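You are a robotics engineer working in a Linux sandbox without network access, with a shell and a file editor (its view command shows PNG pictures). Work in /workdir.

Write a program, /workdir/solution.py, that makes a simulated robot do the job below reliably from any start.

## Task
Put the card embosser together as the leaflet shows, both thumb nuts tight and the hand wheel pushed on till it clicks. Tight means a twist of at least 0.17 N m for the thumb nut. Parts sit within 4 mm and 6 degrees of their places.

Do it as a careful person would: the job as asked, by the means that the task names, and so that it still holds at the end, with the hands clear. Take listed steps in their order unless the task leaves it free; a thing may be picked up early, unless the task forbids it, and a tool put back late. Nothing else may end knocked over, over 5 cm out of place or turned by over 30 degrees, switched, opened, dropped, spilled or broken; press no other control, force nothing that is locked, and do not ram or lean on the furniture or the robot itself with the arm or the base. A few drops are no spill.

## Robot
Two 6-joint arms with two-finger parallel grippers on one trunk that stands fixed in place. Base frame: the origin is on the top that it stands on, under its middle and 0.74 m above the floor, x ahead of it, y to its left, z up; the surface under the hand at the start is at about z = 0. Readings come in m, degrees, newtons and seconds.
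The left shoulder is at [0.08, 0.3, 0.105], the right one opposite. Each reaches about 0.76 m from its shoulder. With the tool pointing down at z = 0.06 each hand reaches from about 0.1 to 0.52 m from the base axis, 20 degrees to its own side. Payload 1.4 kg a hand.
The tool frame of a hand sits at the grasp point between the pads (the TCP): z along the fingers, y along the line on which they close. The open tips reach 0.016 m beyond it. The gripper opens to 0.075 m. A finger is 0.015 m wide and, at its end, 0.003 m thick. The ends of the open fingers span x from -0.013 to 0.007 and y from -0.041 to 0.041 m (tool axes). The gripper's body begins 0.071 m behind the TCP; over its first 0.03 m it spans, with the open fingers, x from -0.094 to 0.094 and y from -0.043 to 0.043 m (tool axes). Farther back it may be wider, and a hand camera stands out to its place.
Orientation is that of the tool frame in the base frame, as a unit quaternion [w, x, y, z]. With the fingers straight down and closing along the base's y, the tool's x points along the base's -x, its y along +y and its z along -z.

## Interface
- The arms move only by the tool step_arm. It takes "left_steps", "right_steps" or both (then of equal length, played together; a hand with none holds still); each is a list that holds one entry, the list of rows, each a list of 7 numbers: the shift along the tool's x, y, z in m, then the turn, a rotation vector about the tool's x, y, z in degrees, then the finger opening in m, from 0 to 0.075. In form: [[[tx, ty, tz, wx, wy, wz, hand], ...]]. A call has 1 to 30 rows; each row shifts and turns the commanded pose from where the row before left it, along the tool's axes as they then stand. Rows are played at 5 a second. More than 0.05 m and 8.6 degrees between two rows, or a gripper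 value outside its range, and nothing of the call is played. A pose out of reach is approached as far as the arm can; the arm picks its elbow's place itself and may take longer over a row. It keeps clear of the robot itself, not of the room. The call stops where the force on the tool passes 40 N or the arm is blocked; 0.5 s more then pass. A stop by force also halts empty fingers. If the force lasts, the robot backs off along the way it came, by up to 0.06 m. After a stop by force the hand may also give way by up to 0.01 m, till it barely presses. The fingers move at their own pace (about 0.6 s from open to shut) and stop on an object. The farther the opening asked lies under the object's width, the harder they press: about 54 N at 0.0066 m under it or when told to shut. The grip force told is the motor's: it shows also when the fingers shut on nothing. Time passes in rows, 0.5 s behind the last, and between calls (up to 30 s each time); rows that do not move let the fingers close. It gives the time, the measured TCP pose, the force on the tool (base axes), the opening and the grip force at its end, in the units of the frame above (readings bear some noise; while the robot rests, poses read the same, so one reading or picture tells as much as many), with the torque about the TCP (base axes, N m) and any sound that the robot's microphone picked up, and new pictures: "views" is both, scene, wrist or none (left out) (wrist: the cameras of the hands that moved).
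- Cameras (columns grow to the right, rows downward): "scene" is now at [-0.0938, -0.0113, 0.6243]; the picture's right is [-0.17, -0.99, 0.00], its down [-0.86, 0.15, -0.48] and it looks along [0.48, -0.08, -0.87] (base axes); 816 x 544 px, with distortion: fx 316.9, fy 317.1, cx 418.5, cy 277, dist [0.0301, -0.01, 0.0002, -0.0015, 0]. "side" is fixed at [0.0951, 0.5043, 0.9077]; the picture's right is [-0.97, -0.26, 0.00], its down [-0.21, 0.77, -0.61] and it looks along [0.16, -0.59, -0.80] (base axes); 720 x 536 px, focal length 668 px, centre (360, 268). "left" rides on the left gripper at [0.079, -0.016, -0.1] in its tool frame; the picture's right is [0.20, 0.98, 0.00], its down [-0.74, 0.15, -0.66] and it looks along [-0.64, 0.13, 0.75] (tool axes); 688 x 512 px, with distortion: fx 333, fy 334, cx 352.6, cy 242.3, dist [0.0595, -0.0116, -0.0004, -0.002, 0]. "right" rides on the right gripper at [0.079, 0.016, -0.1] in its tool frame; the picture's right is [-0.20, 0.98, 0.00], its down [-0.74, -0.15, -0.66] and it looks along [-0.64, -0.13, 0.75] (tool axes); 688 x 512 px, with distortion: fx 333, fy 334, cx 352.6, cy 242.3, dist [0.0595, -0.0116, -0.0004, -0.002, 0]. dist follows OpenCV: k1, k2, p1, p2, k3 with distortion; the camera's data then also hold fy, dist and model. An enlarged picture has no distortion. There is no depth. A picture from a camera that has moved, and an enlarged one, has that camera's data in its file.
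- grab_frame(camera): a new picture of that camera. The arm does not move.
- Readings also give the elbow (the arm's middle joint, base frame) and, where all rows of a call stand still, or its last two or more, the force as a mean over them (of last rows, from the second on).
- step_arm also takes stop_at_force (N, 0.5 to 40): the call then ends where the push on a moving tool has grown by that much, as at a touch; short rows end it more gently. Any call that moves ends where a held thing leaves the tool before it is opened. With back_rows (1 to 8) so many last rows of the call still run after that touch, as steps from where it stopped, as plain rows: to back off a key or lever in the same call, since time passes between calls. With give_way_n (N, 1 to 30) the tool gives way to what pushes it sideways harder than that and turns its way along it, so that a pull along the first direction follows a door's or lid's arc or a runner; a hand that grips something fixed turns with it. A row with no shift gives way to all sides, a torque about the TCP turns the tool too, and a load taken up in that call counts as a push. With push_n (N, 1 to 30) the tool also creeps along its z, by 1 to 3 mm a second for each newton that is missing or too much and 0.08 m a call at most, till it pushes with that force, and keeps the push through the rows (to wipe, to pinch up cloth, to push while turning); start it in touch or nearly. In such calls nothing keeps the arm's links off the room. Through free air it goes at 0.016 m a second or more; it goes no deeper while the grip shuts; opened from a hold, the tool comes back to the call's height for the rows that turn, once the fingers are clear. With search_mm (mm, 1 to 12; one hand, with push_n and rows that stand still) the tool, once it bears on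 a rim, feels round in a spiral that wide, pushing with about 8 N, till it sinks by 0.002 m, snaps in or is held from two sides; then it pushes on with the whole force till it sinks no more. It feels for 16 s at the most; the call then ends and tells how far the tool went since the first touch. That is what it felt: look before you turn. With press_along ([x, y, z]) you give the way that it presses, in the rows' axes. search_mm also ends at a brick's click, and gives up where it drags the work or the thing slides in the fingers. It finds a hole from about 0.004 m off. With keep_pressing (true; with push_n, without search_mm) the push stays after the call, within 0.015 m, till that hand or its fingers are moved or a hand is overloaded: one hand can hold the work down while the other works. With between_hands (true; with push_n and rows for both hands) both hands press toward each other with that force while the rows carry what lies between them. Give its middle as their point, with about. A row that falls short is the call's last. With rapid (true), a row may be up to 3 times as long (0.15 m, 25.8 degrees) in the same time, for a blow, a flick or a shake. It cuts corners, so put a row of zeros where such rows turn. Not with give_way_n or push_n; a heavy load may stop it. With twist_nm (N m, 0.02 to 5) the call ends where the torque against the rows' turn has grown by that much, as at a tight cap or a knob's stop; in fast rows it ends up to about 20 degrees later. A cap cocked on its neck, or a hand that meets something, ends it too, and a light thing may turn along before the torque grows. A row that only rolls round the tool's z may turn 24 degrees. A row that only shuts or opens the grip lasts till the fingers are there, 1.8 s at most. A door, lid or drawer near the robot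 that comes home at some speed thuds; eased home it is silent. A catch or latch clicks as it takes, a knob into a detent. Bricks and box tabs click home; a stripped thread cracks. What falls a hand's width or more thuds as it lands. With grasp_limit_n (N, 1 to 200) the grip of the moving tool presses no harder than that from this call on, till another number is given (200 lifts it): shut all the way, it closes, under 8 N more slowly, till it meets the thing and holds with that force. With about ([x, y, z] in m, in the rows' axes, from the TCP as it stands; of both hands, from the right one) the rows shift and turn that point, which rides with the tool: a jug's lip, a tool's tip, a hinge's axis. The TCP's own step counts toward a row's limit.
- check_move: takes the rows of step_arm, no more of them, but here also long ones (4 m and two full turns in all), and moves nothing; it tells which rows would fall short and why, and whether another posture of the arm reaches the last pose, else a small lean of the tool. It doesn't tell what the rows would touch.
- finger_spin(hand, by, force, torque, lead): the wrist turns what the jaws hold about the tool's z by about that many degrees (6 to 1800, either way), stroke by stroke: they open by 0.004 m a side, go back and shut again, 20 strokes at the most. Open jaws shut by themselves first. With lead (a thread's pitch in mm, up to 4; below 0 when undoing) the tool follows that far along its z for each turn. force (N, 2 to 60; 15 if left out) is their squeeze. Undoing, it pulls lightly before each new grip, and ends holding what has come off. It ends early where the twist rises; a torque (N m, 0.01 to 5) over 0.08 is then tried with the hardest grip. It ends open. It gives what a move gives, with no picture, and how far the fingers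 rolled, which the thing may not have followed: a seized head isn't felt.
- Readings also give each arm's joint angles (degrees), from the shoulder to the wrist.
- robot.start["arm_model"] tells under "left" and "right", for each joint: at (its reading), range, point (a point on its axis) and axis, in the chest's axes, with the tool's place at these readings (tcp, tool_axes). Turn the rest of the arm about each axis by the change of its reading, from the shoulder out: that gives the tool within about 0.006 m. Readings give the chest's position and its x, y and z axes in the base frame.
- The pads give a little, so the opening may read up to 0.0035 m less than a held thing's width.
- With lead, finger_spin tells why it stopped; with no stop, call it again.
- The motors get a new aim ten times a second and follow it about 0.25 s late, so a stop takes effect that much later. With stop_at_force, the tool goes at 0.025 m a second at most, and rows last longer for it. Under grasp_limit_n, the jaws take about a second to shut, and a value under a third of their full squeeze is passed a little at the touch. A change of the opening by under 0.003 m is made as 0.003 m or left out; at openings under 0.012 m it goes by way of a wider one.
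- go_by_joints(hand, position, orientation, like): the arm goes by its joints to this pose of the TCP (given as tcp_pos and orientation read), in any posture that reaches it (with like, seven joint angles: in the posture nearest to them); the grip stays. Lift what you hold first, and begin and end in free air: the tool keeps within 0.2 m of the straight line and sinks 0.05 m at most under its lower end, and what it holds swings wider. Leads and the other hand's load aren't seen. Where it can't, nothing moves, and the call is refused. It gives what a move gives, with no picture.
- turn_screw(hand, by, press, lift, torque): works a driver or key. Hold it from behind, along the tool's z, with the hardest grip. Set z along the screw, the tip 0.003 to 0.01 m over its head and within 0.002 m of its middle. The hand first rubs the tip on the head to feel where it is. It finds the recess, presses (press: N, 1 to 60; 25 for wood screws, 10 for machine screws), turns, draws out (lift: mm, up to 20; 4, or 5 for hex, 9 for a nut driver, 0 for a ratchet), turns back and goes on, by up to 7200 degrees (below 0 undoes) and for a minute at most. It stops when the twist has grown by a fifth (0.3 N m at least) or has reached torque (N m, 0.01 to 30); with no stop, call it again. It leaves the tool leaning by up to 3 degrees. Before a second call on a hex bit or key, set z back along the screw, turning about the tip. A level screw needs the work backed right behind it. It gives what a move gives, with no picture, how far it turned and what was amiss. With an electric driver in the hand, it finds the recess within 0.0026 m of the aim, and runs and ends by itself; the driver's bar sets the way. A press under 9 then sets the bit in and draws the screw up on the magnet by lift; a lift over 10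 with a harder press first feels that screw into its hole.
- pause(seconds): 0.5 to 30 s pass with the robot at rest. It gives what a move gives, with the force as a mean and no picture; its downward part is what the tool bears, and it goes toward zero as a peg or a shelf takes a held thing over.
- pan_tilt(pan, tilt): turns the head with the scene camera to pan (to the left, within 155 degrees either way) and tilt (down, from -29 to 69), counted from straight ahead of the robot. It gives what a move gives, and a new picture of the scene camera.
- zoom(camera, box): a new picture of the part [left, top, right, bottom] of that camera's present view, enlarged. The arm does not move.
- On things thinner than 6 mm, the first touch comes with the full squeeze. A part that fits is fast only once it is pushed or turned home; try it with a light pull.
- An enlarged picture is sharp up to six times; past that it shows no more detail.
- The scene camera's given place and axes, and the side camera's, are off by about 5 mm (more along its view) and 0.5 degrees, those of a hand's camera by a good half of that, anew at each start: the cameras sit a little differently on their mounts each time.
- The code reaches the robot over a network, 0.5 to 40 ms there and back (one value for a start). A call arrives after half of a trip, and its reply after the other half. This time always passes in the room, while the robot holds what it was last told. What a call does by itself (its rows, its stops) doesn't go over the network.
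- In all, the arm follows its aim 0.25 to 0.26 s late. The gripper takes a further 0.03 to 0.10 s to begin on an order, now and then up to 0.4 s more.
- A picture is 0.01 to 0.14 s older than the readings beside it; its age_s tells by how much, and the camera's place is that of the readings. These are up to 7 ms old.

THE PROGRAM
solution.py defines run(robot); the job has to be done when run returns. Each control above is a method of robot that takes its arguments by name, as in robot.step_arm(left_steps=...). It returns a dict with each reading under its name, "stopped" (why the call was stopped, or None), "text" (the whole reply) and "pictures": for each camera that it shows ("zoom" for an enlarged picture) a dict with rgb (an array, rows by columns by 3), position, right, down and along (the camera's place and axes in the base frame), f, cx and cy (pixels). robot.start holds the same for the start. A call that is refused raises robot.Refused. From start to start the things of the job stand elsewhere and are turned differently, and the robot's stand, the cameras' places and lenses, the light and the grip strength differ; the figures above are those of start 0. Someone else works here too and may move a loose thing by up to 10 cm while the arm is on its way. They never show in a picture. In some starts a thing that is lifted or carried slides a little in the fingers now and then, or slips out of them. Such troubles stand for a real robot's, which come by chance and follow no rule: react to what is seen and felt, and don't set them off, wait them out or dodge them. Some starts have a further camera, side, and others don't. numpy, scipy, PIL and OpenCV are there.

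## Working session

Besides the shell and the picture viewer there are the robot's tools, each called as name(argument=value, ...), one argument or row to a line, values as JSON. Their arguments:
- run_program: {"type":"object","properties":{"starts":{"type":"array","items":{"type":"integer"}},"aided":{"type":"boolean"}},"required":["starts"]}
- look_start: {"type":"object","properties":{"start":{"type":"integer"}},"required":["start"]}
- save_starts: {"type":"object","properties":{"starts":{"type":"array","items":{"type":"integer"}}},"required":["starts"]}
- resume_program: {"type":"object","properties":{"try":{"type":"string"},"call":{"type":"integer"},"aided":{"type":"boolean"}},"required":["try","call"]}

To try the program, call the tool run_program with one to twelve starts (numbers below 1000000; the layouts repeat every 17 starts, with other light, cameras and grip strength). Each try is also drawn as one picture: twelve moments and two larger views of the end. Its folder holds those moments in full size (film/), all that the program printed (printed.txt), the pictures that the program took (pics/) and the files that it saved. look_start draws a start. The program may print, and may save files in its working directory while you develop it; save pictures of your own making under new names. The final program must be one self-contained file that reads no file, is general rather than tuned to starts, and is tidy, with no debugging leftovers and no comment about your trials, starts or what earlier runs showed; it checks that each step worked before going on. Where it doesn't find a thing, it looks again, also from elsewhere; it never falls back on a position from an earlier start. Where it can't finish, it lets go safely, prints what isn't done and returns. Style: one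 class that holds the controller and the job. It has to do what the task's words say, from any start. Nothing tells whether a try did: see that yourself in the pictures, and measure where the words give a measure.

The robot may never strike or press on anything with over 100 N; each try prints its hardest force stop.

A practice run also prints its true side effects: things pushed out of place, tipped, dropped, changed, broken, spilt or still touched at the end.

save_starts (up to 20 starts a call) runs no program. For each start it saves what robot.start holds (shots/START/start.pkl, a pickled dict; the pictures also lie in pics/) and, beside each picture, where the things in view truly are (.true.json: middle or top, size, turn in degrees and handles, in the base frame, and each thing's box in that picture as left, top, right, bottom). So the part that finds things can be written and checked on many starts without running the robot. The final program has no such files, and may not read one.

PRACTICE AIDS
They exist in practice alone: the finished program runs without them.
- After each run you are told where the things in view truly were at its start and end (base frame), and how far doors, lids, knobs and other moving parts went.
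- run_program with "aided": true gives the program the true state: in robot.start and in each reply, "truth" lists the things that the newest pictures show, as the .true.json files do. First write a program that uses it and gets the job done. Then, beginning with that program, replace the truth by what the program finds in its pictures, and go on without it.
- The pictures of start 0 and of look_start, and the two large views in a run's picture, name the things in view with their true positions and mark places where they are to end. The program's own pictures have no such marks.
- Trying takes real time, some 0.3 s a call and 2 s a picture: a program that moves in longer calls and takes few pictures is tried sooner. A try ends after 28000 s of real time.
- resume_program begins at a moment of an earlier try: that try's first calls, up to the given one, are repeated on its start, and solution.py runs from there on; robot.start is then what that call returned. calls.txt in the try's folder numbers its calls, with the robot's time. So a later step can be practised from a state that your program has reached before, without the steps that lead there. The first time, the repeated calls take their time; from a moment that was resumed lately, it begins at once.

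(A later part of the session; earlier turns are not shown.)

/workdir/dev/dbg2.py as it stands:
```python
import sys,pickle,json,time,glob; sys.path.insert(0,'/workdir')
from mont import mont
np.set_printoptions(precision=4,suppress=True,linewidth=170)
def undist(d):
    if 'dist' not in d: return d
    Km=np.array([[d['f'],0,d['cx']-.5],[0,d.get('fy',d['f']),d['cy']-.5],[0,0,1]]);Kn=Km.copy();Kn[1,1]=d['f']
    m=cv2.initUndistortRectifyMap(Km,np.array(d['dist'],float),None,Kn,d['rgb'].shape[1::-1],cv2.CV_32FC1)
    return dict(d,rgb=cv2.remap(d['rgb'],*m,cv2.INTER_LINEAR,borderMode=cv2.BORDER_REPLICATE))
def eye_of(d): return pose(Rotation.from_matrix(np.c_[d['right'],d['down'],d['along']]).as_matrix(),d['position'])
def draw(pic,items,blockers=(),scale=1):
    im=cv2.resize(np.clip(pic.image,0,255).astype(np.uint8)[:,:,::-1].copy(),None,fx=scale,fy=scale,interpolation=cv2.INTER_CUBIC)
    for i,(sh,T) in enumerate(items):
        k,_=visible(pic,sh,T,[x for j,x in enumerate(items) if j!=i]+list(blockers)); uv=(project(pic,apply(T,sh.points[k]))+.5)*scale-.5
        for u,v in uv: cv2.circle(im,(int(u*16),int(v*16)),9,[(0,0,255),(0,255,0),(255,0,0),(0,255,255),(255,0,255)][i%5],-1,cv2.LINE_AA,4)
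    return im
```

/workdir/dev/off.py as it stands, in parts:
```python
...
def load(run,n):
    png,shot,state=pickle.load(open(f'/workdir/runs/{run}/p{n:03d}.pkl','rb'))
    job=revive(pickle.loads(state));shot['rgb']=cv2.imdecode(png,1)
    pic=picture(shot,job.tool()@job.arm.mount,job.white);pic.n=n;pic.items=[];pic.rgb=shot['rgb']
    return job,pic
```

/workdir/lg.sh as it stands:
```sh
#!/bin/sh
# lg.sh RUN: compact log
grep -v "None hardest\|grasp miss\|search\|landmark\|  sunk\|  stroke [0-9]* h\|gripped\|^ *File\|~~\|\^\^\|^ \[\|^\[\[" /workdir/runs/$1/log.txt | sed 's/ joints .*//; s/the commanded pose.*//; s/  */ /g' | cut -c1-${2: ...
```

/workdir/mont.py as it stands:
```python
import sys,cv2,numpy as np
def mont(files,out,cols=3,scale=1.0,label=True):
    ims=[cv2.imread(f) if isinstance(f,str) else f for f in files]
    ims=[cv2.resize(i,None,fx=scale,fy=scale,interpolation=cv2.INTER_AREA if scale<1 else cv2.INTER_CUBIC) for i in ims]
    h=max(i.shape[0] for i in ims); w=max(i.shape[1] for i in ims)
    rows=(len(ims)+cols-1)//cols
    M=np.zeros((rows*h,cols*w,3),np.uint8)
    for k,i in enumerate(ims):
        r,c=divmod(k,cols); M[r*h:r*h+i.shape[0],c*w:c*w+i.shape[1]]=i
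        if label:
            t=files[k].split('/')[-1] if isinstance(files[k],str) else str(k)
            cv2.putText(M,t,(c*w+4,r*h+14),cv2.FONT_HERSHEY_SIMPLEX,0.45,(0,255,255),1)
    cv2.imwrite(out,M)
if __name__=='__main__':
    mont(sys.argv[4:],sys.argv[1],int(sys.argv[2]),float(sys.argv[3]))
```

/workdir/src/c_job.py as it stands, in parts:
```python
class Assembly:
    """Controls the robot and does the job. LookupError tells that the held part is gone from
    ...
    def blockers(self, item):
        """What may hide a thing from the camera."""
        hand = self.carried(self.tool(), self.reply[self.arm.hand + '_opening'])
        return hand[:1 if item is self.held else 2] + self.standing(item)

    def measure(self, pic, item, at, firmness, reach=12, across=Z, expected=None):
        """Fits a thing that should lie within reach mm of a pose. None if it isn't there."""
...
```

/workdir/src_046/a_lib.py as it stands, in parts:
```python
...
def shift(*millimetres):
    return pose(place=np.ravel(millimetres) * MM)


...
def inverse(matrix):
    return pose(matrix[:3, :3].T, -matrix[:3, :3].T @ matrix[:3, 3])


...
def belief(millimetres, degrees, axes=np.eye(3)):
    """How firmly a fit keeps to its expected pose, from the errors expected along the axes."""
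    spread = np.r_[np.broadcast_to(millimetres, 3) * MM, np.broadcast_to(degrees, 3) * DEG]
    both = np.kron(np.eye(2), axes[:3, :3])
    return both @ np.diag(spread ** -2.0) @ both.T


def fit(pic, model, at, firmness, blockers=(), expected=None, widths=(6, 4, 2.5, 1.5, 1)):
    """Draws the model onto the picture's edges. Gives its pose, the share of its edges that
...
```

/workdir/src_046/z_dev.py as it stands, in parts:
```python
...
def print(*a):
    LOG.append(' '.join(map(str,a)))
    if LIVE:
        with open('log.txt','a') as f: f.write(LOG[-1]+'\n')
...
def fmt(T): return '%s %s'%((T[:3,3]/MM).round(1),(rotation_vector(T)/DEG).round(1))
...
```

View /workdir/runs/048_start102/film.png

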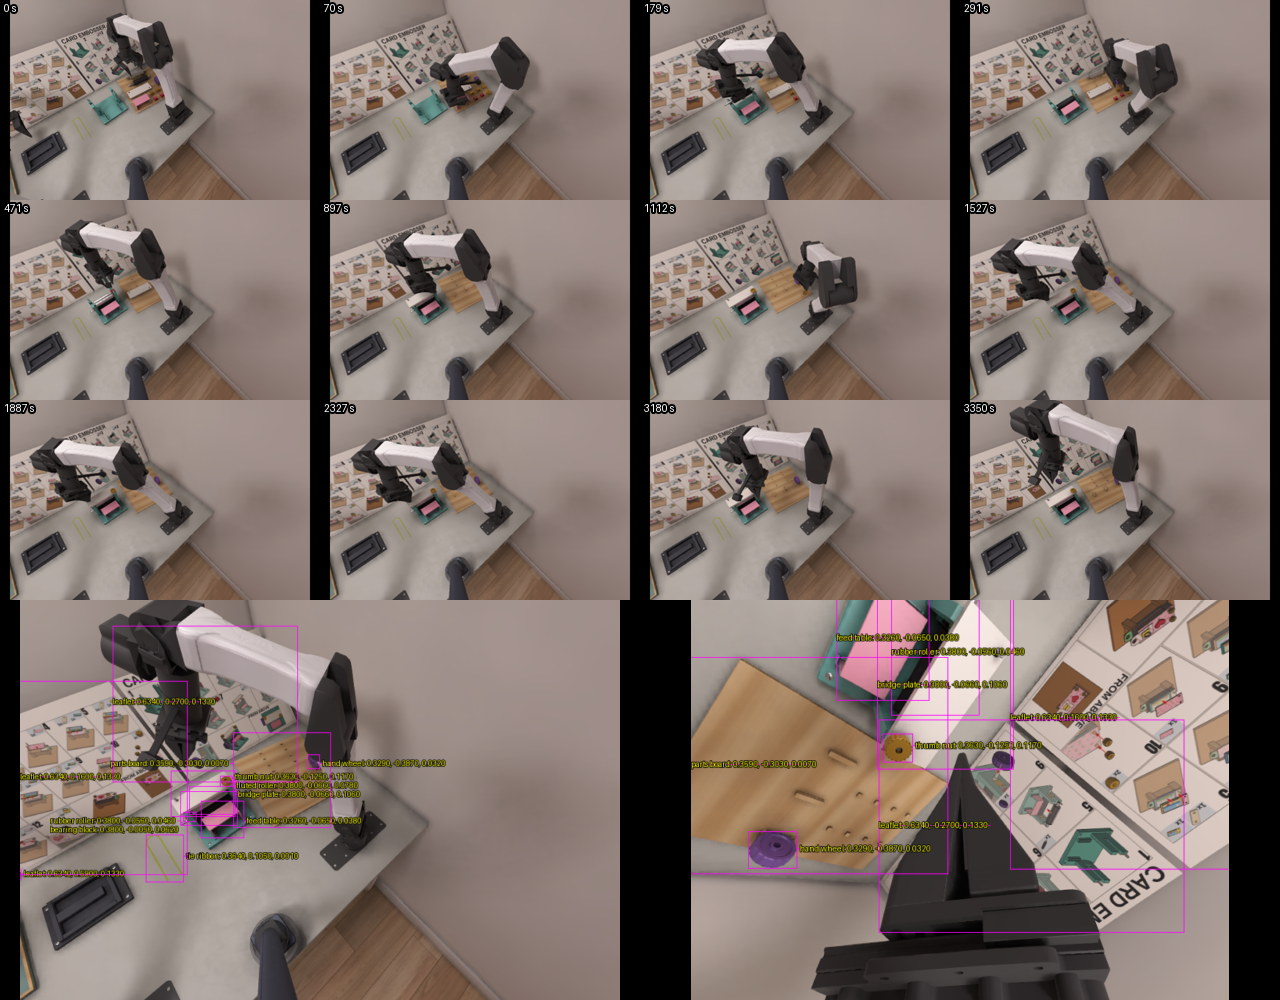

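```bash
cd /workdir; ls runs/048_start102/o4[4-9]*.jpg runs/048_start102/o5[0-3]*.jpg | xargs -n1 basename | tr '\n' ' '; sed -n '/^ *49[5-9]\b/,/^ *513\b/p' runs/048_start102/calls.txt | cut -c1-200; grep -n "stroke\|placed 499" runs/048_start102/log.txt | sed -n 8,16p
```

```text
o444.jpg o447.jpg o449.jpg o451.jpg o454.jpg o455.jpg o457.jpg o460.jpg o462.jpg o467.jpg o468.jpg o469.jpg o475.jpg o476.jpg o480.jpg o481.jpg o483.jpg o484.jpg o486.jpg o487.jpg o489.jpg o490.jpg o492.jpg o493.jpg o495.jpg o499.jpg o501.jpg o504.jpg o526.jpg 495 1199.3 s zoom
496 1200.3 s step_arm
497 1201.4 s step_arm
498 1203.2 s step_arm
499 1203.2 s zoom
500 1206.8 s step_arm
501 1206.8 s zoom
502 1208.3 s step_arm
503 1214.9 s step_arm
504 1214.9 s zoom
505 1216.5 s step_arm
506 1221.8 s step_arm
507 1223.0 s step_arm
508 1228.4 s step_arm
509 1235.0 s step_arm
510 1237.4 s step_arm
511 1241.4 s step_arm
512 1242.7 s step_arm
513 1243.5 s go_by_joints
215:  placed 499 ('0.98 1.00', '[-0.5  0.4  7.2] [2.4 1.3 0. ]')
216:  stroke 60 20
217:  stroke 0 height 7.2 6.286439290260584
223:  stroke 4 height 5.2 None
225:  stroke 8 height 3.9 None
227:  stroke 12 height 2.5 None
229:  stroke 16 height 1.2 None
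231:  stroke 20 height 0.0 None
233:  stroke 24 height 0.0 None
```

```bash
cd /workdir; r=runs/048_start102; python3 mont.py v/a.png 3 0.62 $r/o490.jpg $r/o493.jpg $r/o495.jpg $r/o499.jpg $r/o504.jpg $r/o526.jpg; sed -n 205,224p $r/log.txt | cut -c1-300
```

```text
  gripped 0.0231 52.6
  stud 469 0.80 0.84 [-0.2 -0.  -0. ] [0. 0. 0.]
  gauge 1.5 aside 8.0
  line up 481 height 1.9 off [-0.7   2.23 -0.07] joints [ 0.13 -0.1   0.19 -0.17  0.14 -0.02] grip [ 2.2 -0.2 20.6] [   0.1 -163.7    0.6]
  line up 484 height 7.8 off [-0.82 -1.06 -0.14] joints [ 0.01 -0.13 -0.07  0.14 -0.02 -0.13] grip [ 2.2 -0.2 20.6] [   0.1 -163.8    0.6]
  line up 487 height 0.0 off [-1.49 -0.49 -0.06] joints [ 0.04 -0.11  1.   -0.33 -0.12 -0.01] grip [ 2.1 -0.2 20.6] [   0.1 -163.8    0.5]
  line up 490 height 8.3 off [ 0.63  0.27 -0.16] joints [-0.01  0.07 -0.59  0.21  0.05  0.06] grip [ 2.2 -0.2 20.6] [   0.1 -163.9    0.5]
  seen in 5.3
  down 6.9 [0.6, -1.6, -1.3]
  seen down 5.0
  placed 499 ('0.98 1.00', '[-0.5  0.4  7.2] [2.4 1.3 0. ]')
  stroke 60 20
  stroke 0 height 7.2 6.286439290260584
  ! 507 step_arm None heard: thud
  ! 511 step_arm stopped in row 10 (right hand): the held thing left the tool; the commanded pose is now the measured one stopped in row 10 (right hand): the held thing left the tool; the commanded pose is now the measured one
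  stopped after 46 [-0.02, -0.02, -0.04]
  moored [-0.92 -0.02 -0.12 -0.81  2.51 -0.8 ]
   see 526 thumb nut NONE
  stroke 4 height 5.2 None
   see 547 thumb nut NONE
```

View /workdir/v/a.png

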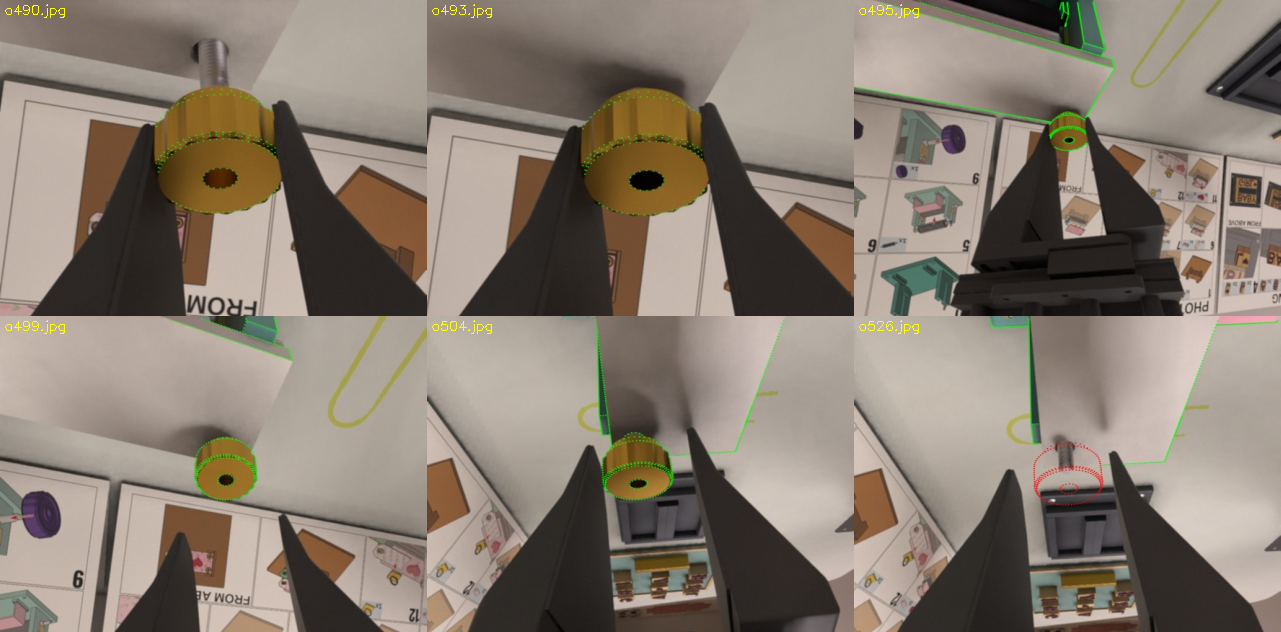

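```bash
cd /workdir; ls runs/048_start102 | grep -v "^[ops][0-9]"; for s in 100 101; do echo "--- $s"; ./lg.sh 048_start$s 150 | sed -n '/real [0-9]* hand wheel/,$p' | cut -c1-110 | head -60; done
```

```text
calls.txt
film
film.png
log.txt
pics
printed.txt
solution.py
--- 100
== call 602 t 1645 real 930 hand wheel
 plan hand wheel ease 1.6 [0. 5.1 7.4] [-12.6 12.6 89.4] [ 333.8 -414.1 30.5] [-0. -0. -0.2]
== call 604 t 1657 real 940 hand wheel
 plan hand wheel ease 1.6 [0. 5.5 7.3] [-14.9 14.9 89.1] [ 337.2 -415. 30.2] [ 0.5 -0. 5.4]
 line up 621 height 4.0 off [1.68 1.13 1.99]
 line up 623 height 0.8 off [ 3.49 1.29 -0.96]
 line up 625 height 1.1 off [ 0.16 0.18 -2.28]
 line up 627 height 4.7 off [-0.7 -0.17 1.3 ]
 seen in 1.6
 line up 633 height 2.1 off [-2.96 -0.05 0.64]
 line up 635 height 4.5 off [-0.46 -0.24 0.94]
 seen in 1.5
 line up 641 height 2.4 off [-0.46 0.18 0.43]
 seen in 1.6
 line up 647 height 2.0 off [-0.63 -0.16 -8.01]
 line up 649 height 1.9 off [-0.18 -0.34 -2.79]
 line up 651 height 2.8 off [ 1.31 -0.09 3.29]
 line up 653 height 4.3 off [-0.72 -0.06 2.16]
 line up 655 height 1.3 off [-1.1 0.15 -3.93]
 line up 657 height 2.9 off [-0.43 -0.04 -0.77]
 seen in 1.6
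 line up 663 height 2.8 off [-1.18 -0.14 -0.41]
 seen in 1.4
Trouble: the hand wheel won't go in.
== call 678 t 1858 real 1066 hand wheel
 plan hand wheel ease 1.6 [0. 5.1 7.4] [-12.6 12.6 89.4] [ 334.2 -415.1 31.5] [-0.6 -0. 5.3]
 line up 700 height 3.1 off [-0.57 -0.17 0.7 ]
 seen in 6.4
 push 3 1.1 [0.4, 3.8, 0.2]
 push 3 0.2 [0.2, 1.7, -2.9]
 push 12 -0.6 [-0.1, 9.6, -2.4]
 push 17 -0.4 [0.7, 16.6, -0.3]
 ! 712 step_arm None heard: snap
 push 21 -0.5 [-1.1, 18.8, -1.5]
 placed 718 ('0.98 0.55', '[0.7 0.1 1.7] [0.4 0. 0.1]')
The embosser is together.
== call 720 t 1983 real 1152 end
--- 101
== call 566 t 1530 real 867 hand wheel
 plan hand wheel ease 2.8 [0. 5.1 7.4] [-12.6 12.6 89.4] [ 340.1 -416.5 31. ] [-0. 0. 0.2]
 see 568 hand wheel NONE
== call 568 t 1541 real 875 hand wheel
 plan hand wheel ease 1.0 [0. 2.1 7.4] [-12.6 12.6 89.4] [ 340.9 -421.7 31.6] [0.7 0. 7.6]
 line up 585 height 2.4 off [ 1.94 0.48 -1.61]
 line up 587 height 1.6 off [ 1.92 -0.17 -1.96]
 line up 589 height 2.0 off [-0.29 -0.14 -3.27]
 line up 591 height 3.3 off [ 0.46 -0.1 2.95]
 line up 593 height 3.5 off [ 0.39 -0.07 3.16]
 line up 595 height 2.7 off [-0.2 -0.02 0.01]
 seen in 0.7
 line up 601 height 1.7 off [-0.42 -0.2 -4.15]
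 line up 603 height 3.0 off [-0.14 -0.03 -0.93]
 seen in 0.7
 line up 609 height 1.2 off [-0.56 -0.04 -1.42]
 seen in 2.3
 line up 615 height 1.4 off [ 1.44 -0.13 0.99]
 line up 617 height 3.5 off [ 0.67 -0.09 3.4 ]
 line up 619 height 3.6 off [ 0.43 -0.13 1.92]
 line up 621 height 3.2 off [-0.23 -0.07 -0.3 ]
 seen in 0.7
 line up 627 height 2.3 off [ 0.26 -0.12 -1.3 ]
 seen in 2.2
Trouble: the hand wheel won't go in.
== call 642 t 1743 real 1003 hand wheel
 plan hand wheel ease 1.6 [0. 5.1 7.4] [-12.6 12.6 89.4] [ 335.7 -420.5 32.5] [ -1.9 114.8 0. ]
 line up 663 height 3.0 off [ 0.43 -0.09 -4.58]
 line up 665 height 2.6 off [ 0.75 -0.07 -0.78]
 seen in 3.4
 push 3 2.2 [-0.7, -3.0, -2.9]
 push 3 0.6 [0.3, 0.2, -2.6]
 push 12 -0.5 [0.3, 10.5, -2.8]
 push 17 0.1 [0.9, 14.9, -1.6]
 ! 677 step_arm None heard: snap
 push 21 -0.5 [0.2, 20.9, -1.9]
 placed 683 ('0.94 0.61', '[ 0.1 0.4 -0.2] [ 0.5 -0. 0.1]')
The embosser is together.
== call 685 t 1872 real 1087 end
```

```bash
cd /workdir; ./lg.sh 048_start108 150 | sed -n '/real [0-9]* bridge plate/,/real [0-9]* thumb nut/p' | cut -c1-120 | head -70; echo; ./lg.sh 048_start102 170 | sed -n '/real [0-9]* rubber/,/real [0-9]* fluted/p' | head -50; ./lg.sh 048_start104 150 | sed -n '/real [0-9]* hand wheel/,$p' | cut -c1-130 | head -30
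```

```text
== call 250 t 566 real 431 bridge plate
 plan bridge plate ease 4.0 [ -0. -19.7 13.6] [ 7.9 -7.9 89.8] [ 333.4 -280.3 12.6] [-0. -0. -5.6]
 line up 265 height 1.8 off [-1.26 -2.08 1.26]
 line up 267 height 4.5 off [ 0.69 -0.22 0.74]
 line up 269 height 2.2 off [-0.73 -0.28 0.38]
 line up 271 height 7.7 off [1.5 0.48 0.25]
 line up 273 height 5.8 off [ 0.65 -0.66 0.19]
 shaken 1.2 in -1.9
 shaken 1.7 in -2.1
 seen in -3.2
 line up 283 height 2.7 off [-1.25 0.45 0.93]
 line up 285 height 4.5 off [-1.03 -0.77 0.25]
 line up 287 height 6.6 off [1.46 1.38 0.41]
 line up 289 height 2.1 off [-0.75 0.49 0.52]
 shaken 1.2 in -1.0
 shaken 1.7 in -1.3
 seen in -2.5
 line up 299 height 6.5 off [1.19 0.39 0.21]
 line up 301 height 3.3 off [-1.35 -1.62 0.55]
 line up 303 height 8.6 off [-0.4 1.6 0.63]
 line up 305 height 2.3 off [-0.18 -1. 0.47]
 line up 307 height 4.9 off [-0.32 -0.79 0.6 ]
 shaken 1.2 in -1.7
 shaken 1.7 in -1.8
 seen in -3.6
 line up 317 height 2.3 off [-1.49 0.7 0.78]
 line up 319 height 8.8 off [1.7 1.3 0.56]
 line up 321 height 1.7 off [ 1.94 -1.2 1.28]
 line up 323 height 7.2 off [-0.9 0.43 0.28]
 line up 325 height 4.6 off [0.14 0.6 0.35]
 shaken 1.2 in -1.3
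 shaken 1.7 in -1.2
 seen in -4.8
 line up 335 height 1.9 off [-0.6 -0.19 1.33]
 shaken 1.2 in -0.6
 shaken 1.7 in -0.8
 seen in -1.4
Trouble: the bridge plate won't go in.
== call 354 t 817 real 560 bridge plate
 plan bridge plate ease 2.8 [ -0. -19.7 13.6] [ 7.9 -7.9 89.8] [ 331.8 -280.7 11. ] [-0.8 0. -3.9]
 line up 375 height 0.9 off [-1.63 -0.78 0.42]
 line up 377 height 7.2 off [-0.3 0.32 0.85]
 seen in 10.3
 down 1.9 [-1.3, -1.2, -0.4]
 seen down 1.3
 placed 385 ('0.94 0.87', '[-0.3 0.6 0.9] [ 0. 0.1 -0.1]')
== call 387 t 898 real 610 thumb nut

== call 46 t 107 real 166 rubber roller
 plan rubber roller ease 3.3 [-0. -2.6 7.2] [ 15.7 -15.7 89. ] [ 410.3 -324.2 16.5] [ -0.1 0. 170.2]
 votes 0.10
 votes -0.06
Trouble: the rubber roller lies otherwise than it seemed.
== call 52 t 117 real 172 rubber roller
 votes -0.10
 votes -0.15
 plan rubber roller ease 3.3 [-0. -2.6 7.2] [ 15.7 -15.7 89. ] [ 409.3 -325.7 19. ] [ 0.3 0. -8.9]
 votes 0.37
 votes 0.64
 votes 0.92
 votes 1.19
 line up 73 height 2.1 off [-0.89 -1.75 -0.18]
 line up 75 height 2.5 off [-0.19 -1.21 -0.09]
 seen in 5.2
 down 1.1 [0.2, 0.2, -1.5]
 seen down -0.2
 placed 85 ('0.96 0.50', '[-0.3 -2.1 -0.9] [ 1.4 -0. 0.3]')
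 votes 1.34
== call 85 t 197 real 228 bearing block
 plan bearing block ease 3.6 [-1.9 0. 26.5] [ 0. -10. 0.] [ 283.8 -311.6 0.9] [-0. 0. -9.9]
Trouble: the bearing block has left the fingers.
 ! 95 step_arm stopped in row 1 (right hand): the held thing left the tool; 
Trouble: the arm has run into something.
 moored [-0.01 0.05 0.03 -0.01 0.01 -0. ]
== call 97 t 217 real 238 bearing block
 plan bearing block ease 3.6 [-1.9 0. 26.5] [ 0. -10. 0.] [ 282.9 -312.4 1.1] [ 0. 0.1 -11.5]
 line up 116 height 3.0 off [-1.18 -0.11 -0.25]
 line up 118 height 4.0 off [ 0.39 -0.36 -0.12]
 line up 120 height 6.7 off [-0.68 -0.17 -0.18]
 seen in 5.4
 down 3.5 [0.6, -0.2, 0.0]
 seen down 2.3
 placed 129 ('0.99 0.39', '[ 0.8 -0.5 -0.1] [-1.1 0.8 0.3]')
== call 129 t 287 real 283 bearing block
 plan bearing block ease 3.2 [-2.9 0. 26.3] [ 0. -15. 0.] [ 276.8 -356.1 1.8] [ -0. 0. -10.2]
 line up 144 height 2.4 off [-0.69 -1.1 -0.46]
 line up 146 height 7.7 off [ 0.78 -1.77 -0.15]
 line up 148 height 4.5 off [ 0.41 0.73 -0.26]
 line up 150 height 7.7 off [ 0.73 -0.1 -0.08]
 seen in 10.7
 down 1.5 [2.6, 1.7, -1.1]
 seen down 0.1
 placed 159 ('0.92 0.50', '[0.3 0.2 0.5] [0.2 0.7 1.4]')
== call 159 t 357 real 324 fluted roller
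== call 656 t 1813 real 1113 hand wheel
 plan hand wheel ease -4.2 [0. 4.7 7.5] [-10.2 10.2 89.6] [ 303.2 -377.3 31.2] [ 0. -0. 6.8]
 stage 2.3 ('[ 305.3 -374.2 37.9] [-3.6 33.3 98.3]', '[193.9 -52.5 25.5] [ 0. 0. 30.]', '[192.4 -50. 32.6] [-23. 13.3 118.3]')
 see 658 hand wheel NONE
== call 658 t 1830 real 1127 hand wheel
 plan hand wheel ease -99.0 False [ 303. -385.4 32.4] [ -7.9 2.1 -163.5]
 stage 2.3 ('[ 306.4 -379.3 43. ] [ -3.7 39. 108.8]', '[193.9 -52.5 25.5] [ 0. 0. 30.]', '[196.6 -57.1 37. ] [ 13.1 22.7 -59. ]')
Trouble: the hand wheel lies otherwise than it seemed.
== call 664 t 1845 real 1141 hand wheel
 plan hand wheel ease -3.9 [0. 4.7 7.5] [-10.2 10.2 89.6] [ 303.3 -382.4 33.7] [-1.2 9.9 12.9]
 stage 2.3 ('[ 303.7 -379. 40.6] [-15.6 26.8 103. ]', '[193.9 -52.5 25.5] [ 0. 0. 30.]', '[192.3 -49.7 32.5] [-26.1 15.1 117.8]')
== call 692 t 1911 real 1185 hand wheel
 plan hand wheel ease 2.3 [0. 4.3 7.6] [-7.9 7.9 89.8] [204.9 -50.6 27.6] [-0.3 1.5 30.6]
 line up 709 height 3.7 off [ 1.66 -0.27 1.98]
 line up 711 height 3.3 off [ 0.25 -0.08 0.62]
 seen in 2.9
 line up 717 height 1.4 off [ 0.21 -0.18 -1.25]
 seen in 3.1
 line up 723 height 2.2 off [ 1.58 -0.14 0.44]
 line up 725 height 2.3 off [ 0.77 -0.04 1.31]
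 seen in 4.2
 push 3 2.1 [0.1, 3.5, -0.2]
 push 3 0.1 [-0.7, 3.7, -1.1]
 push 12 -0.7 [-1.3, 8.9, -0.6]
 push 17 -0.5 [0.5, 14.8, -1.5]
 ! 737 step_arm None heard: snap
 push 21 -0.6 [-1.0, 18.8, -1.0]
 placed 743 ('0.95 0.55', '[0.2 0. 0.8] [0.3 0. 0.1]')
The embosser is together.
== call 745 t 2062 real 1302 end
```

```bash
cd /workdir; r=runs/048_start100; ls $r/o6*.jpg | xargs -n1 basename | tr '\n' ' '; python3 mont.py v/a.png 3 0.62 $r/o604.jpg $r/o606.jpg $r/o609.jpg $r/o627.jpg $r/o629.jpg $r/o643.jpg; grep "line up 6[2-4]\|line up 700\|grasp miss" $r/log.txt | tail -14 | cut -c1-200
```

```text
o602.jpg o604.jpg o606.jpg o609.jpg o611.jpg o613.jpg o618.jpg o621.jpg o623.jpg o625.jpg o627.jpg o629.jpg o633.jpg o635.jpg o637.jpg o641.jpg o643.jpg o647.jpg o649.jpg o651.jpg o653.jpg o655.jpg o657.jpg o659.jpg o663.jpg o665.jpg o669.jpg o678.jpg o682.jpg o684.jpg o685.jpg o687.jpg o690.jpg o692.jpg o697.jpg   grasp miss [-1.6 -0.6  2.1] [-0.2 -0.1 -0.2]
  grasp miss [-0.3 -0.1 -0.4] [ 0.   0.1 -0.1]
  line up 621 height 4.0 off [1.68 1.13 1.99] joints [-0.04 -0.25  0.05 -0.16 -0.11 -0.1 ] grip [3.  0.1 9.3] [-117.   116.7  -19.8]
  line up 623 height 0.8 off [ 3.49  1.29 -0.96] joints [-0.06  0.28 -0.34  0.36 -0.14  0.16] grip [3.  0.1 9.3] [-116.9  116.7  -19.8]
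  line up 625 height 1.1 off [ 0.16  0.18 -2.28] joints [-0.05  0.14  0.32 -0.21  0.24 -0.04] grip [2.9 0.1 9.4] [-116.9  116.7  -19.9]
  line up 627 height 4.7 off [-0.7  -0.17  1.3 ] joints [ 0.04  0.04 -0.45  0.33 -0.13  0.07] grip [3.  0.1 9.3] [-116.9  116.7  -19.9]
  line up 633 height 2.1 off [-2.96 -0.05  0.64] joints [ 0.09 -0.15  0.12  0.22 -0.25  0.22] grip [2.9 0.1 9.4] [-116.8  116.7  -19.9]
  line up 635 height 4.5 off [-0.46 -0.24  0.94] joints [ 0.   -0.19 -0.12 -0.25 -0.26  0.05] grip [3.  0.1 9.4] [-116.8  116.7  -19.9]
  line up 641 height 2.4 off [-0.46  0.18  0.43] joints [ 0.03  0.24 -0.4   0.35  0.21 -0.08] grip [3.  0.1 9.3] [-116.8  116.6  -20. ]
  line up 647 height 2.0 off [-0.63 -0.16 -8.01] joints [-0.02  0.03 -0.08 -0.18 -0.05 -0.05] grip [3.  0.1 9.3] [-116.7  116.6  -20. ]
  line up 649 height 1.9 off [-0.18 -0.34 -2.79] joints [-0.06  0.16  0.27 -0.15 -0.01 -0.09] grip [3.  0.1 9.3] [-116.7  116.6  -20.1]
  grasp miss [-1.5  3.6  1. ] [-0.3 -0.3 -0.1]
  grasp miss [-0.  -1.   0.6] [ 0. -0.  0.]
  line up 700 height 3.1 off [-0.57 -0.17  0.7 ] joints [-0.02  0.11 -0.33  0.24 -0.04  0.23] grip [3.1 0.  7.2] [-118.9  118.5  -16.6]
```

View /workdir/v/a.png

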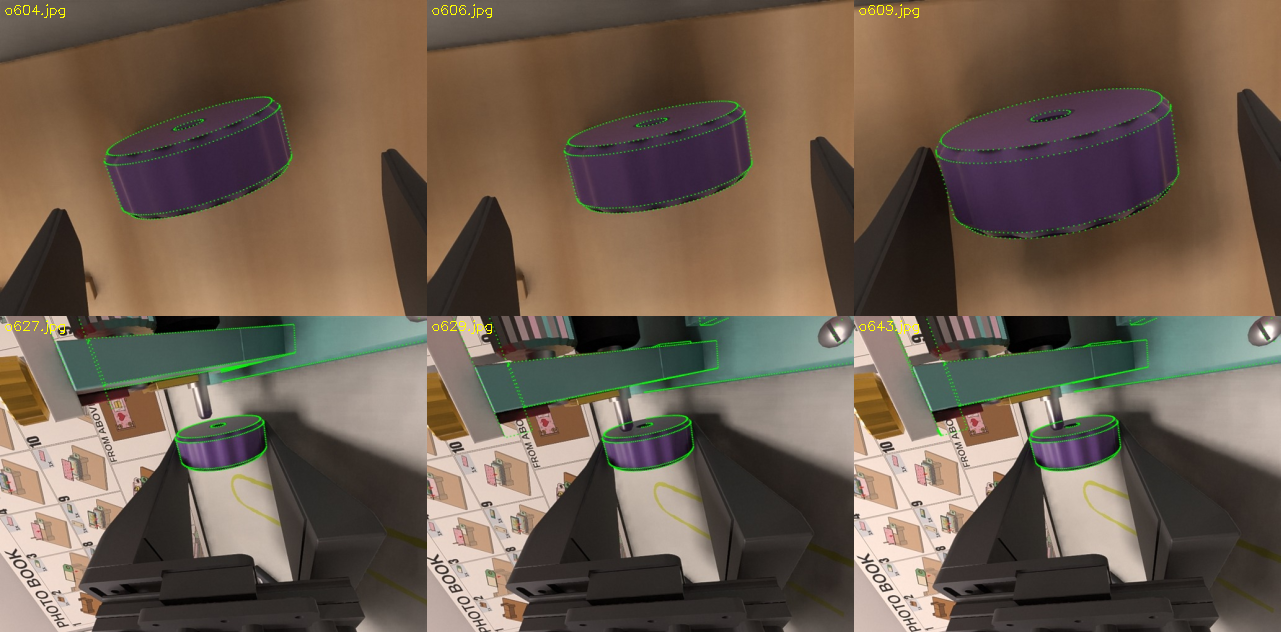

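```bash
cd /workdir; cat dev/off.py; cat > dev/t30.py <<'EOF'
import sys
from off import *
run=sys.argv[1]
for n in map(int,sys.argv[2:]):
    job,pic=load(run,n)
    blk=job.blockers(job.frame)
    print(n,'frame vs site',fmt(inverse(job.site)@job.frame.pose))
    f=Assembly.measure(job,pic,job.built,job.frame.pose,belief(3,.7),10,pic.eye[:3,2],job.site)
    print('   now',f and ('%.2f %.0f %.2f'%(f.match,f.evidence,f.share),fmt(inverse(job.site)@f.pose)))
    for d in [(0,0,0),(0,0,4),(0,0,-4),(0,0,8),(0,0,-8),(4,0,0),(-4,0,0),(0,4,0),(0,-4,0)]:
        f=fit(pic,job.built.model,job.site@shift(d),belief(3,.7),blk,job.site)
        print('   ',d,'%.2f %.0f %.2f'%(f.match,f.evidence,f.share),fmt(inverse(job.site)@f.pose))
EOF
cd dev; python3 t30.py 048_start100 618 621 627 697
```

```text
exec(open('/workdir/solution.py').read());exec(open('/workdir/dev/dbg2.py').read());from builtins import print
def load(run,n):
    png,shot,state=pickle.load(open(f'/workdir/runs/{run}/p{n:03d}.pkl','rb'))
    job=revive(pickle.loads(state));shot['rgb']=cv2.imdecode(png,1)
    pic=picture(shot,job.tool()@job.arm.mount,job.white);pic.n=n;pic.items=[];pic.rgb=shot['rgb']
    return job,pic
618 frame vs site [ 0.6 -2.   1.2] [-0.2 -0.3 -1.1]
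   now ('0.70 184 0.22', '[ 3.7  0.2 -0.4] [ 0.5 -0.4 -0.1]')
    (0, 0, 0) 0.70 182 0.22 [ 3.5  0.2 -0.4] [ 0.4 -0.4 -0.1]
    (0, 0, 4) 0.67 120 0.22 [2.4 0.5 2.3] [ 0.5 -0.4 -0.1]
    (0, 0, -4) 0.63 49 0.22 [ 4.3 -0.2 -5.2] [ 0.1 -0.4  0. ]
    (0, 0, 8) 0.76 288 0.21 [-0.1  1.1  7.2] [ 0.5 -0.3  0. ]
    (0, 0, -8) 0.60 -4 0.22 [ 3.1 -0.3 -6.4] [-0.1 -0.   0. ]
    (4, 0, 0) 0.70 178 0.22 [ 3.8  0.2 -0.4] [ 0.5 -0.4 -0.1]
    (-4, 0, 0) 0.70 184 0.22 [ 3.5  0.2 -0.4] [ 0.4 -0.4 -0.1]
    (0, 4, 0) 0.59 -29 0.27 [2.2 0.9 2. ] [-1.7 -0.4 -0.5]
    (0, -4, 0) 0.39 -356 0.20 [-3.6 -2.9 -1.1] [ 0.7  0.4 -0. ]
621 frame vs site [ 3.6  0.2 -0.4] [ 0.5 -0.4 -0.1]
   now ('0.76 257 0.19', '[-1.8 -0.3 -1.1] [ 0.5 -0.5 -2.8]')
    (0, 0, 0) 0.76 257 0.19 [-1.8 -0.3 -1.1] [ 0.5 -0.5 -2.8]
    (0, 0, 4) 0.73 203 0.20 [-1.  -0.3  3.9] [ 0.4 -0.8 -2.7]
    (0, 0, -4) 0.71 178 0.19 [-1.9 -0.2 -3.9] [ 0.5 -0.3 -2.8]
    (0, 0, 8) 0.81 325 0.20 [-1.9 -0.3  6.7] [ 0.5 -0.4 -2.7]
    (0, 0, -8) 0.69 161 0.20 [-2.  -0.2 -6.9] [ 0.5 -0.4 -2.8]
    (4, 0, 0) 0.76 257 0.19 [-1.8 -0.3 -1.1] [ 0.5 -0.5 -2.8]
    (-4, 0, 0) 0.76 257 0.19 [-1.8 -0.3 -1.1] [ 0.5 -0.5 -2.8]
    (0, 4, 0) 0.37 -282 0.16 [ 2.   4.9 -2.4] [ 0.4  0.6 -0.4]
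    (0, -4, 0) 0.29 -539 0.20 [ 0.3 -5.5  0.9] [-1.3 -0.1 -0.1]
627 frame vs site [ 0.   2.3 -1. ] [ 0.6 -0.1  0.4]
   now ('0.74 230 0.20', '[ 0.1  1.4 -1. ] [ 0.5 -0.   0.2]')
    (0, 0, 0) 0.72 205 0.20 [ 0.6  1.4 -0.5] [ 0.4 -0.7  0.2]
    (0, 0, 4) 0.79 268 0.18 [0.5 1.5 4.1] [ 0.5 -0.3  0.4]
    (0, 0, -4) 0.69 135 0.18 [ 0.5  1.3 -2.3] [ 0.4 -0.6  0.1]
    (0, 0, 8) 0.87 403 0.19 [-0.9  1.7  6.7] [ 0.8  0.2 -0. ]
    (0, 0, -8) 0.64 68 0.19 [ 0.3  1.4 -5.3] [ 0.4 -0.4  0.1]
    (4, 0, 0) 0.73 206 0.19 [ 0.1  1.4 -1. ] [ 0.5 -0.1  0.2]
    (-4, 0, 0) 0.69 152 0.20 [0.7 1.3 0.1] [ 0.4 -0.8  0.2]
    (0, 4, 0) 0.62 38 0.21 [-3.7  1.9  0.7] [-0.3 -1.4  0. ]
    (0, -4, 0) 0.25 -558 0.18 [-0.5 -5.7  0.5] [-1.1  0.2  0. ]
697 frame vs site [0.2 0.5 6.9] [ 0.6 -0.1  0. ]
   now ('0.89 456 0.18', '[-0.9  1.5  5.9] [ 0.9  0.1 -0.1]')
    (0, 0, 0) 0.80 311 0.18 [0.7 1.2 2.7] [ 0.5 -0.3  0.4]
    (0, 0, 4) 0.83 358 0.18 [0.5 1.2 4.7] [0.6 0.4 0.3]
    (0, 0, -4) 0.67 124 0.19 [ 0.8  1.3 -3. ] [0.6 0.  0.4]
    (0, 0, 8) 0.87 404 0.17 [-0.1  1.5  6.7] [ 1.   0.2 -0.1]
    (0, 0, -8) 0.64 79 0.20 [ 0.4  1.3 -5. ] [ 0.5 -0.1  0.4]
    (4, 0, 0) 0.79 303 0.19 [0.5 1.2 2.9] [ 0.5 -0.2  0.4]
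    (-4, 0, 0) 0.69 152 0.19 [ 1.3  1.3 -1.2] [ 0.6 -0.   0.4]
    (0, 4, 0) 0.41 -376 0.23 [-1.5  5.9 -1. ] [ 0.9 -0.4 -0.7]
    (0, -4, 0) 0.49 -155 0.16 [ 3.1 -1.2  2.3] [ 0.4 -0.2 -0.2]
```

```bash
cd /workdir; r=runs/048_start108; ls $r/o2[5-9]*.jpg $r/o3[5-8]*.jpg | xargs -n1 basename | tr '\n' ' '; python3 mont.py v/a.png 2 0.93 $r/o273.jpg $r/o279.jpg $r/o289.jpg $r/o377.jpg; grep "line up 2[6-8]\|line up 37" $r/log.txt | cut -c1-200; cd dev; python3 t30.py 048_start108 273 377
```

```text
o250.jpg o252.jpg o255.jpg o257.jpg o262.jpg o265.jpg o267.jpg o269.jpg o271.jpg o273.jpg o279.jpg o283.jpg o285.jpg o287.jpg o289.jpg o295.jpg o299.jpg o354.jpg o357.jpg o358.jpg o360.jpg o363.jpg o365.jpg o367.jpg o372.jpg o375.jpg o377.jpg o379.jpg o381.jpg o385.jpg o387.jpg o389.jpg   line up 265 height 1.8 off [-1.26 -2.08  1.26] joints [-0.1   0.36  0.35  0.12 -0.09 -0.16] grip [-16.8   0.   16.1] [ 122.1 -121.8  -10. ]
  line up 267 height 4.5 off [ 0.69 -0.22  0.74] joints [ 0.01 -0.07  0.15 -0.03  0.08  0.02] grip [-16.7   0.   16. ] [ 122.1 -121.7  -10. ]
  line up 269 height 2.2 off [-0.73 -0.28  0.38] joints [-0.02  0.36  0.17 -0.23 -0.01  0.13] grip [-16.7   0.   15.9] [ 122.2 -121.7  -10.2]
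  line up 271 height 7.7 off [1.5  0.48 0.25] joints [-0.02 -0.16 -0.32  0.08  0.04 -0.2 ] grip [-16.8  -0.   16.2] [ 122.  -121.9  -10. ]
  line up 273 height 5.8 off [ 0.65 -0.66  0.19] joints [-0.07 -0.08 -0.    0.02  0.01  0.04] grip [-16.6   0.1  15.9] [ 122.2 -121.8  -10.1]
  line up 283 height 2.7 off [-1.25  0.45  0.93] joints [ 0.    0.21 -0.11  0.2  -0.11  0.09] grip [-17.1   0.   15.8] [ 122.7 -122.4   -8.6]
  line up 285 height 4.5 off [-1.03 -0.77  0.25] joints [ 0.   -0.2   0.41 -0.16 -0.05 -0.11] grip [-17.    0.   15.7] [ 122.7 -122.4   -8.6]
  line up 287 height 6.6 off [1.46 1.38 0.41] joints [ 0.12  0.01 -0.21 -0.15  0.03 -0.04] grip [-17.1   0.   15.8] [ 122.8 -122.6   -8.7]
  line up 289 height 2.1 off [-0.75  0.49  0.52] joints [-0.04  0.25  0.04  0.04 -0.03  0.04] grip [-17.    0.1  15.7] [ 122.7 -122.4   -8.7]
  line up 375 height 0.9 off [-1.63 -0.78  0.42] joints [0.09 0.52 0.07 0.2  0.09 0.08] grip [-17.    0.1  17.9] [ 121.7 -122.1  -10.4]
  line up 377 height 7.2 off [-0.3   0.32  0.85] joints [-0.01 -0.22 -0.1   0.11 -0.01  0.03] grip [-16.8   0.2  17.5] [ 121.9 -122.2  -10.8]
273 frame vs site [ 0.8  0.3 -0.7] [ 0.2 -0.2 -0.6]
   now ('0.80 306 0.21', '[ 0.6 -0.2 -0.6] [ 0.  -0.1 -0.5]')
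    (0, 0, 0) 0.80 306 0.21 [ 0.6 -0.2 -0.6] [ 0.  -0.1 -0.5]
    (0, 0, 4) 0.80 304 0.21 [ 0.6 -0.2 -0.6] [ 0.  -0.1 -0.5]
    (0, 0, -4) 0.80 310 0.21 [ 0.6 -0.2 -0.6] [ 0.  -0.1 -0.5]
    (0, 0, 8) 0.80 306 0.21 [ 0.6 -0.2 -0.6] [ 0.  -0.1 -0.5]
    (0, 0, -8) 0.80 306 0.21 [ 0.6 -0.2 -0.6] [ 0.  -0.1 -0.5]
    (4, 0, 0) 0.79 300 0.21 [ 0.6 -0.2 -0.6] [ 0.  -0.1 -0.5]
    (-4, 0, 0) 0.80 306 0.21 [ 0.6 -0.2 -0.6] [ 0.  -0.1 -0.5]
    (0, 4, 0) 0.80 306 0.21 [ 0.6 -0.2 -0.6] [ 0.  -0.1 -0.5]
    (0, -4, 0) 0.80 306 0.21 [ 0.6 -0.2 -0.6] [ 0.  -0.1 -0.5]
377 frame vs site [ 0.5 -0.5 -0.1] [-0.4 -0.  -0.4]
   now ('0.80 281 0.19', '[ 0.4 -0.1 -0.2] [ 0.  -0.  -0.4]')
    (0, 0, 0) 0.80 261 0.17 [ 0.4 -0.1 -0.2] [-0.  -0.  -0.4]
    (0, 0, 4) 0.75 218 0.19 [0.2 0.  0.1] [ 0.1  0.  -0.3]
    (0, 0, -4) 0.74 204 0.20 [0.2 0.1 0.1] [ 0.1  0.  -0.3]
    (0, 0, 8) 0.73 197 0.20 [0.2 0.  0.1] [ 0.1  0.  -0.3]
    (0, 0, -8) 0.80 270 0.18 [ 0.4 -0.1 -0.2] [-0.  -0.  -0.4]
    (4, 0, 0) 0.82 240 0.15 [ 0.3 -0.1 -0.1] [ 0.  -0.  -0.4]
    (-4, 0, 0) 0.82 211 0.13 [ 0.4  0.1 -0.2] [ 0.1 -0.1 -0.3]
    (0, 4, 0) 0.80 272 0.18 [ 0.4 -0.1 -0.2] [-0.  -0.  -0.4]
    (0, -4, 0) 0.80 167 0.11 [-0.1 -0.1  0.2] [ 0.1 -0.   0.1]
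```

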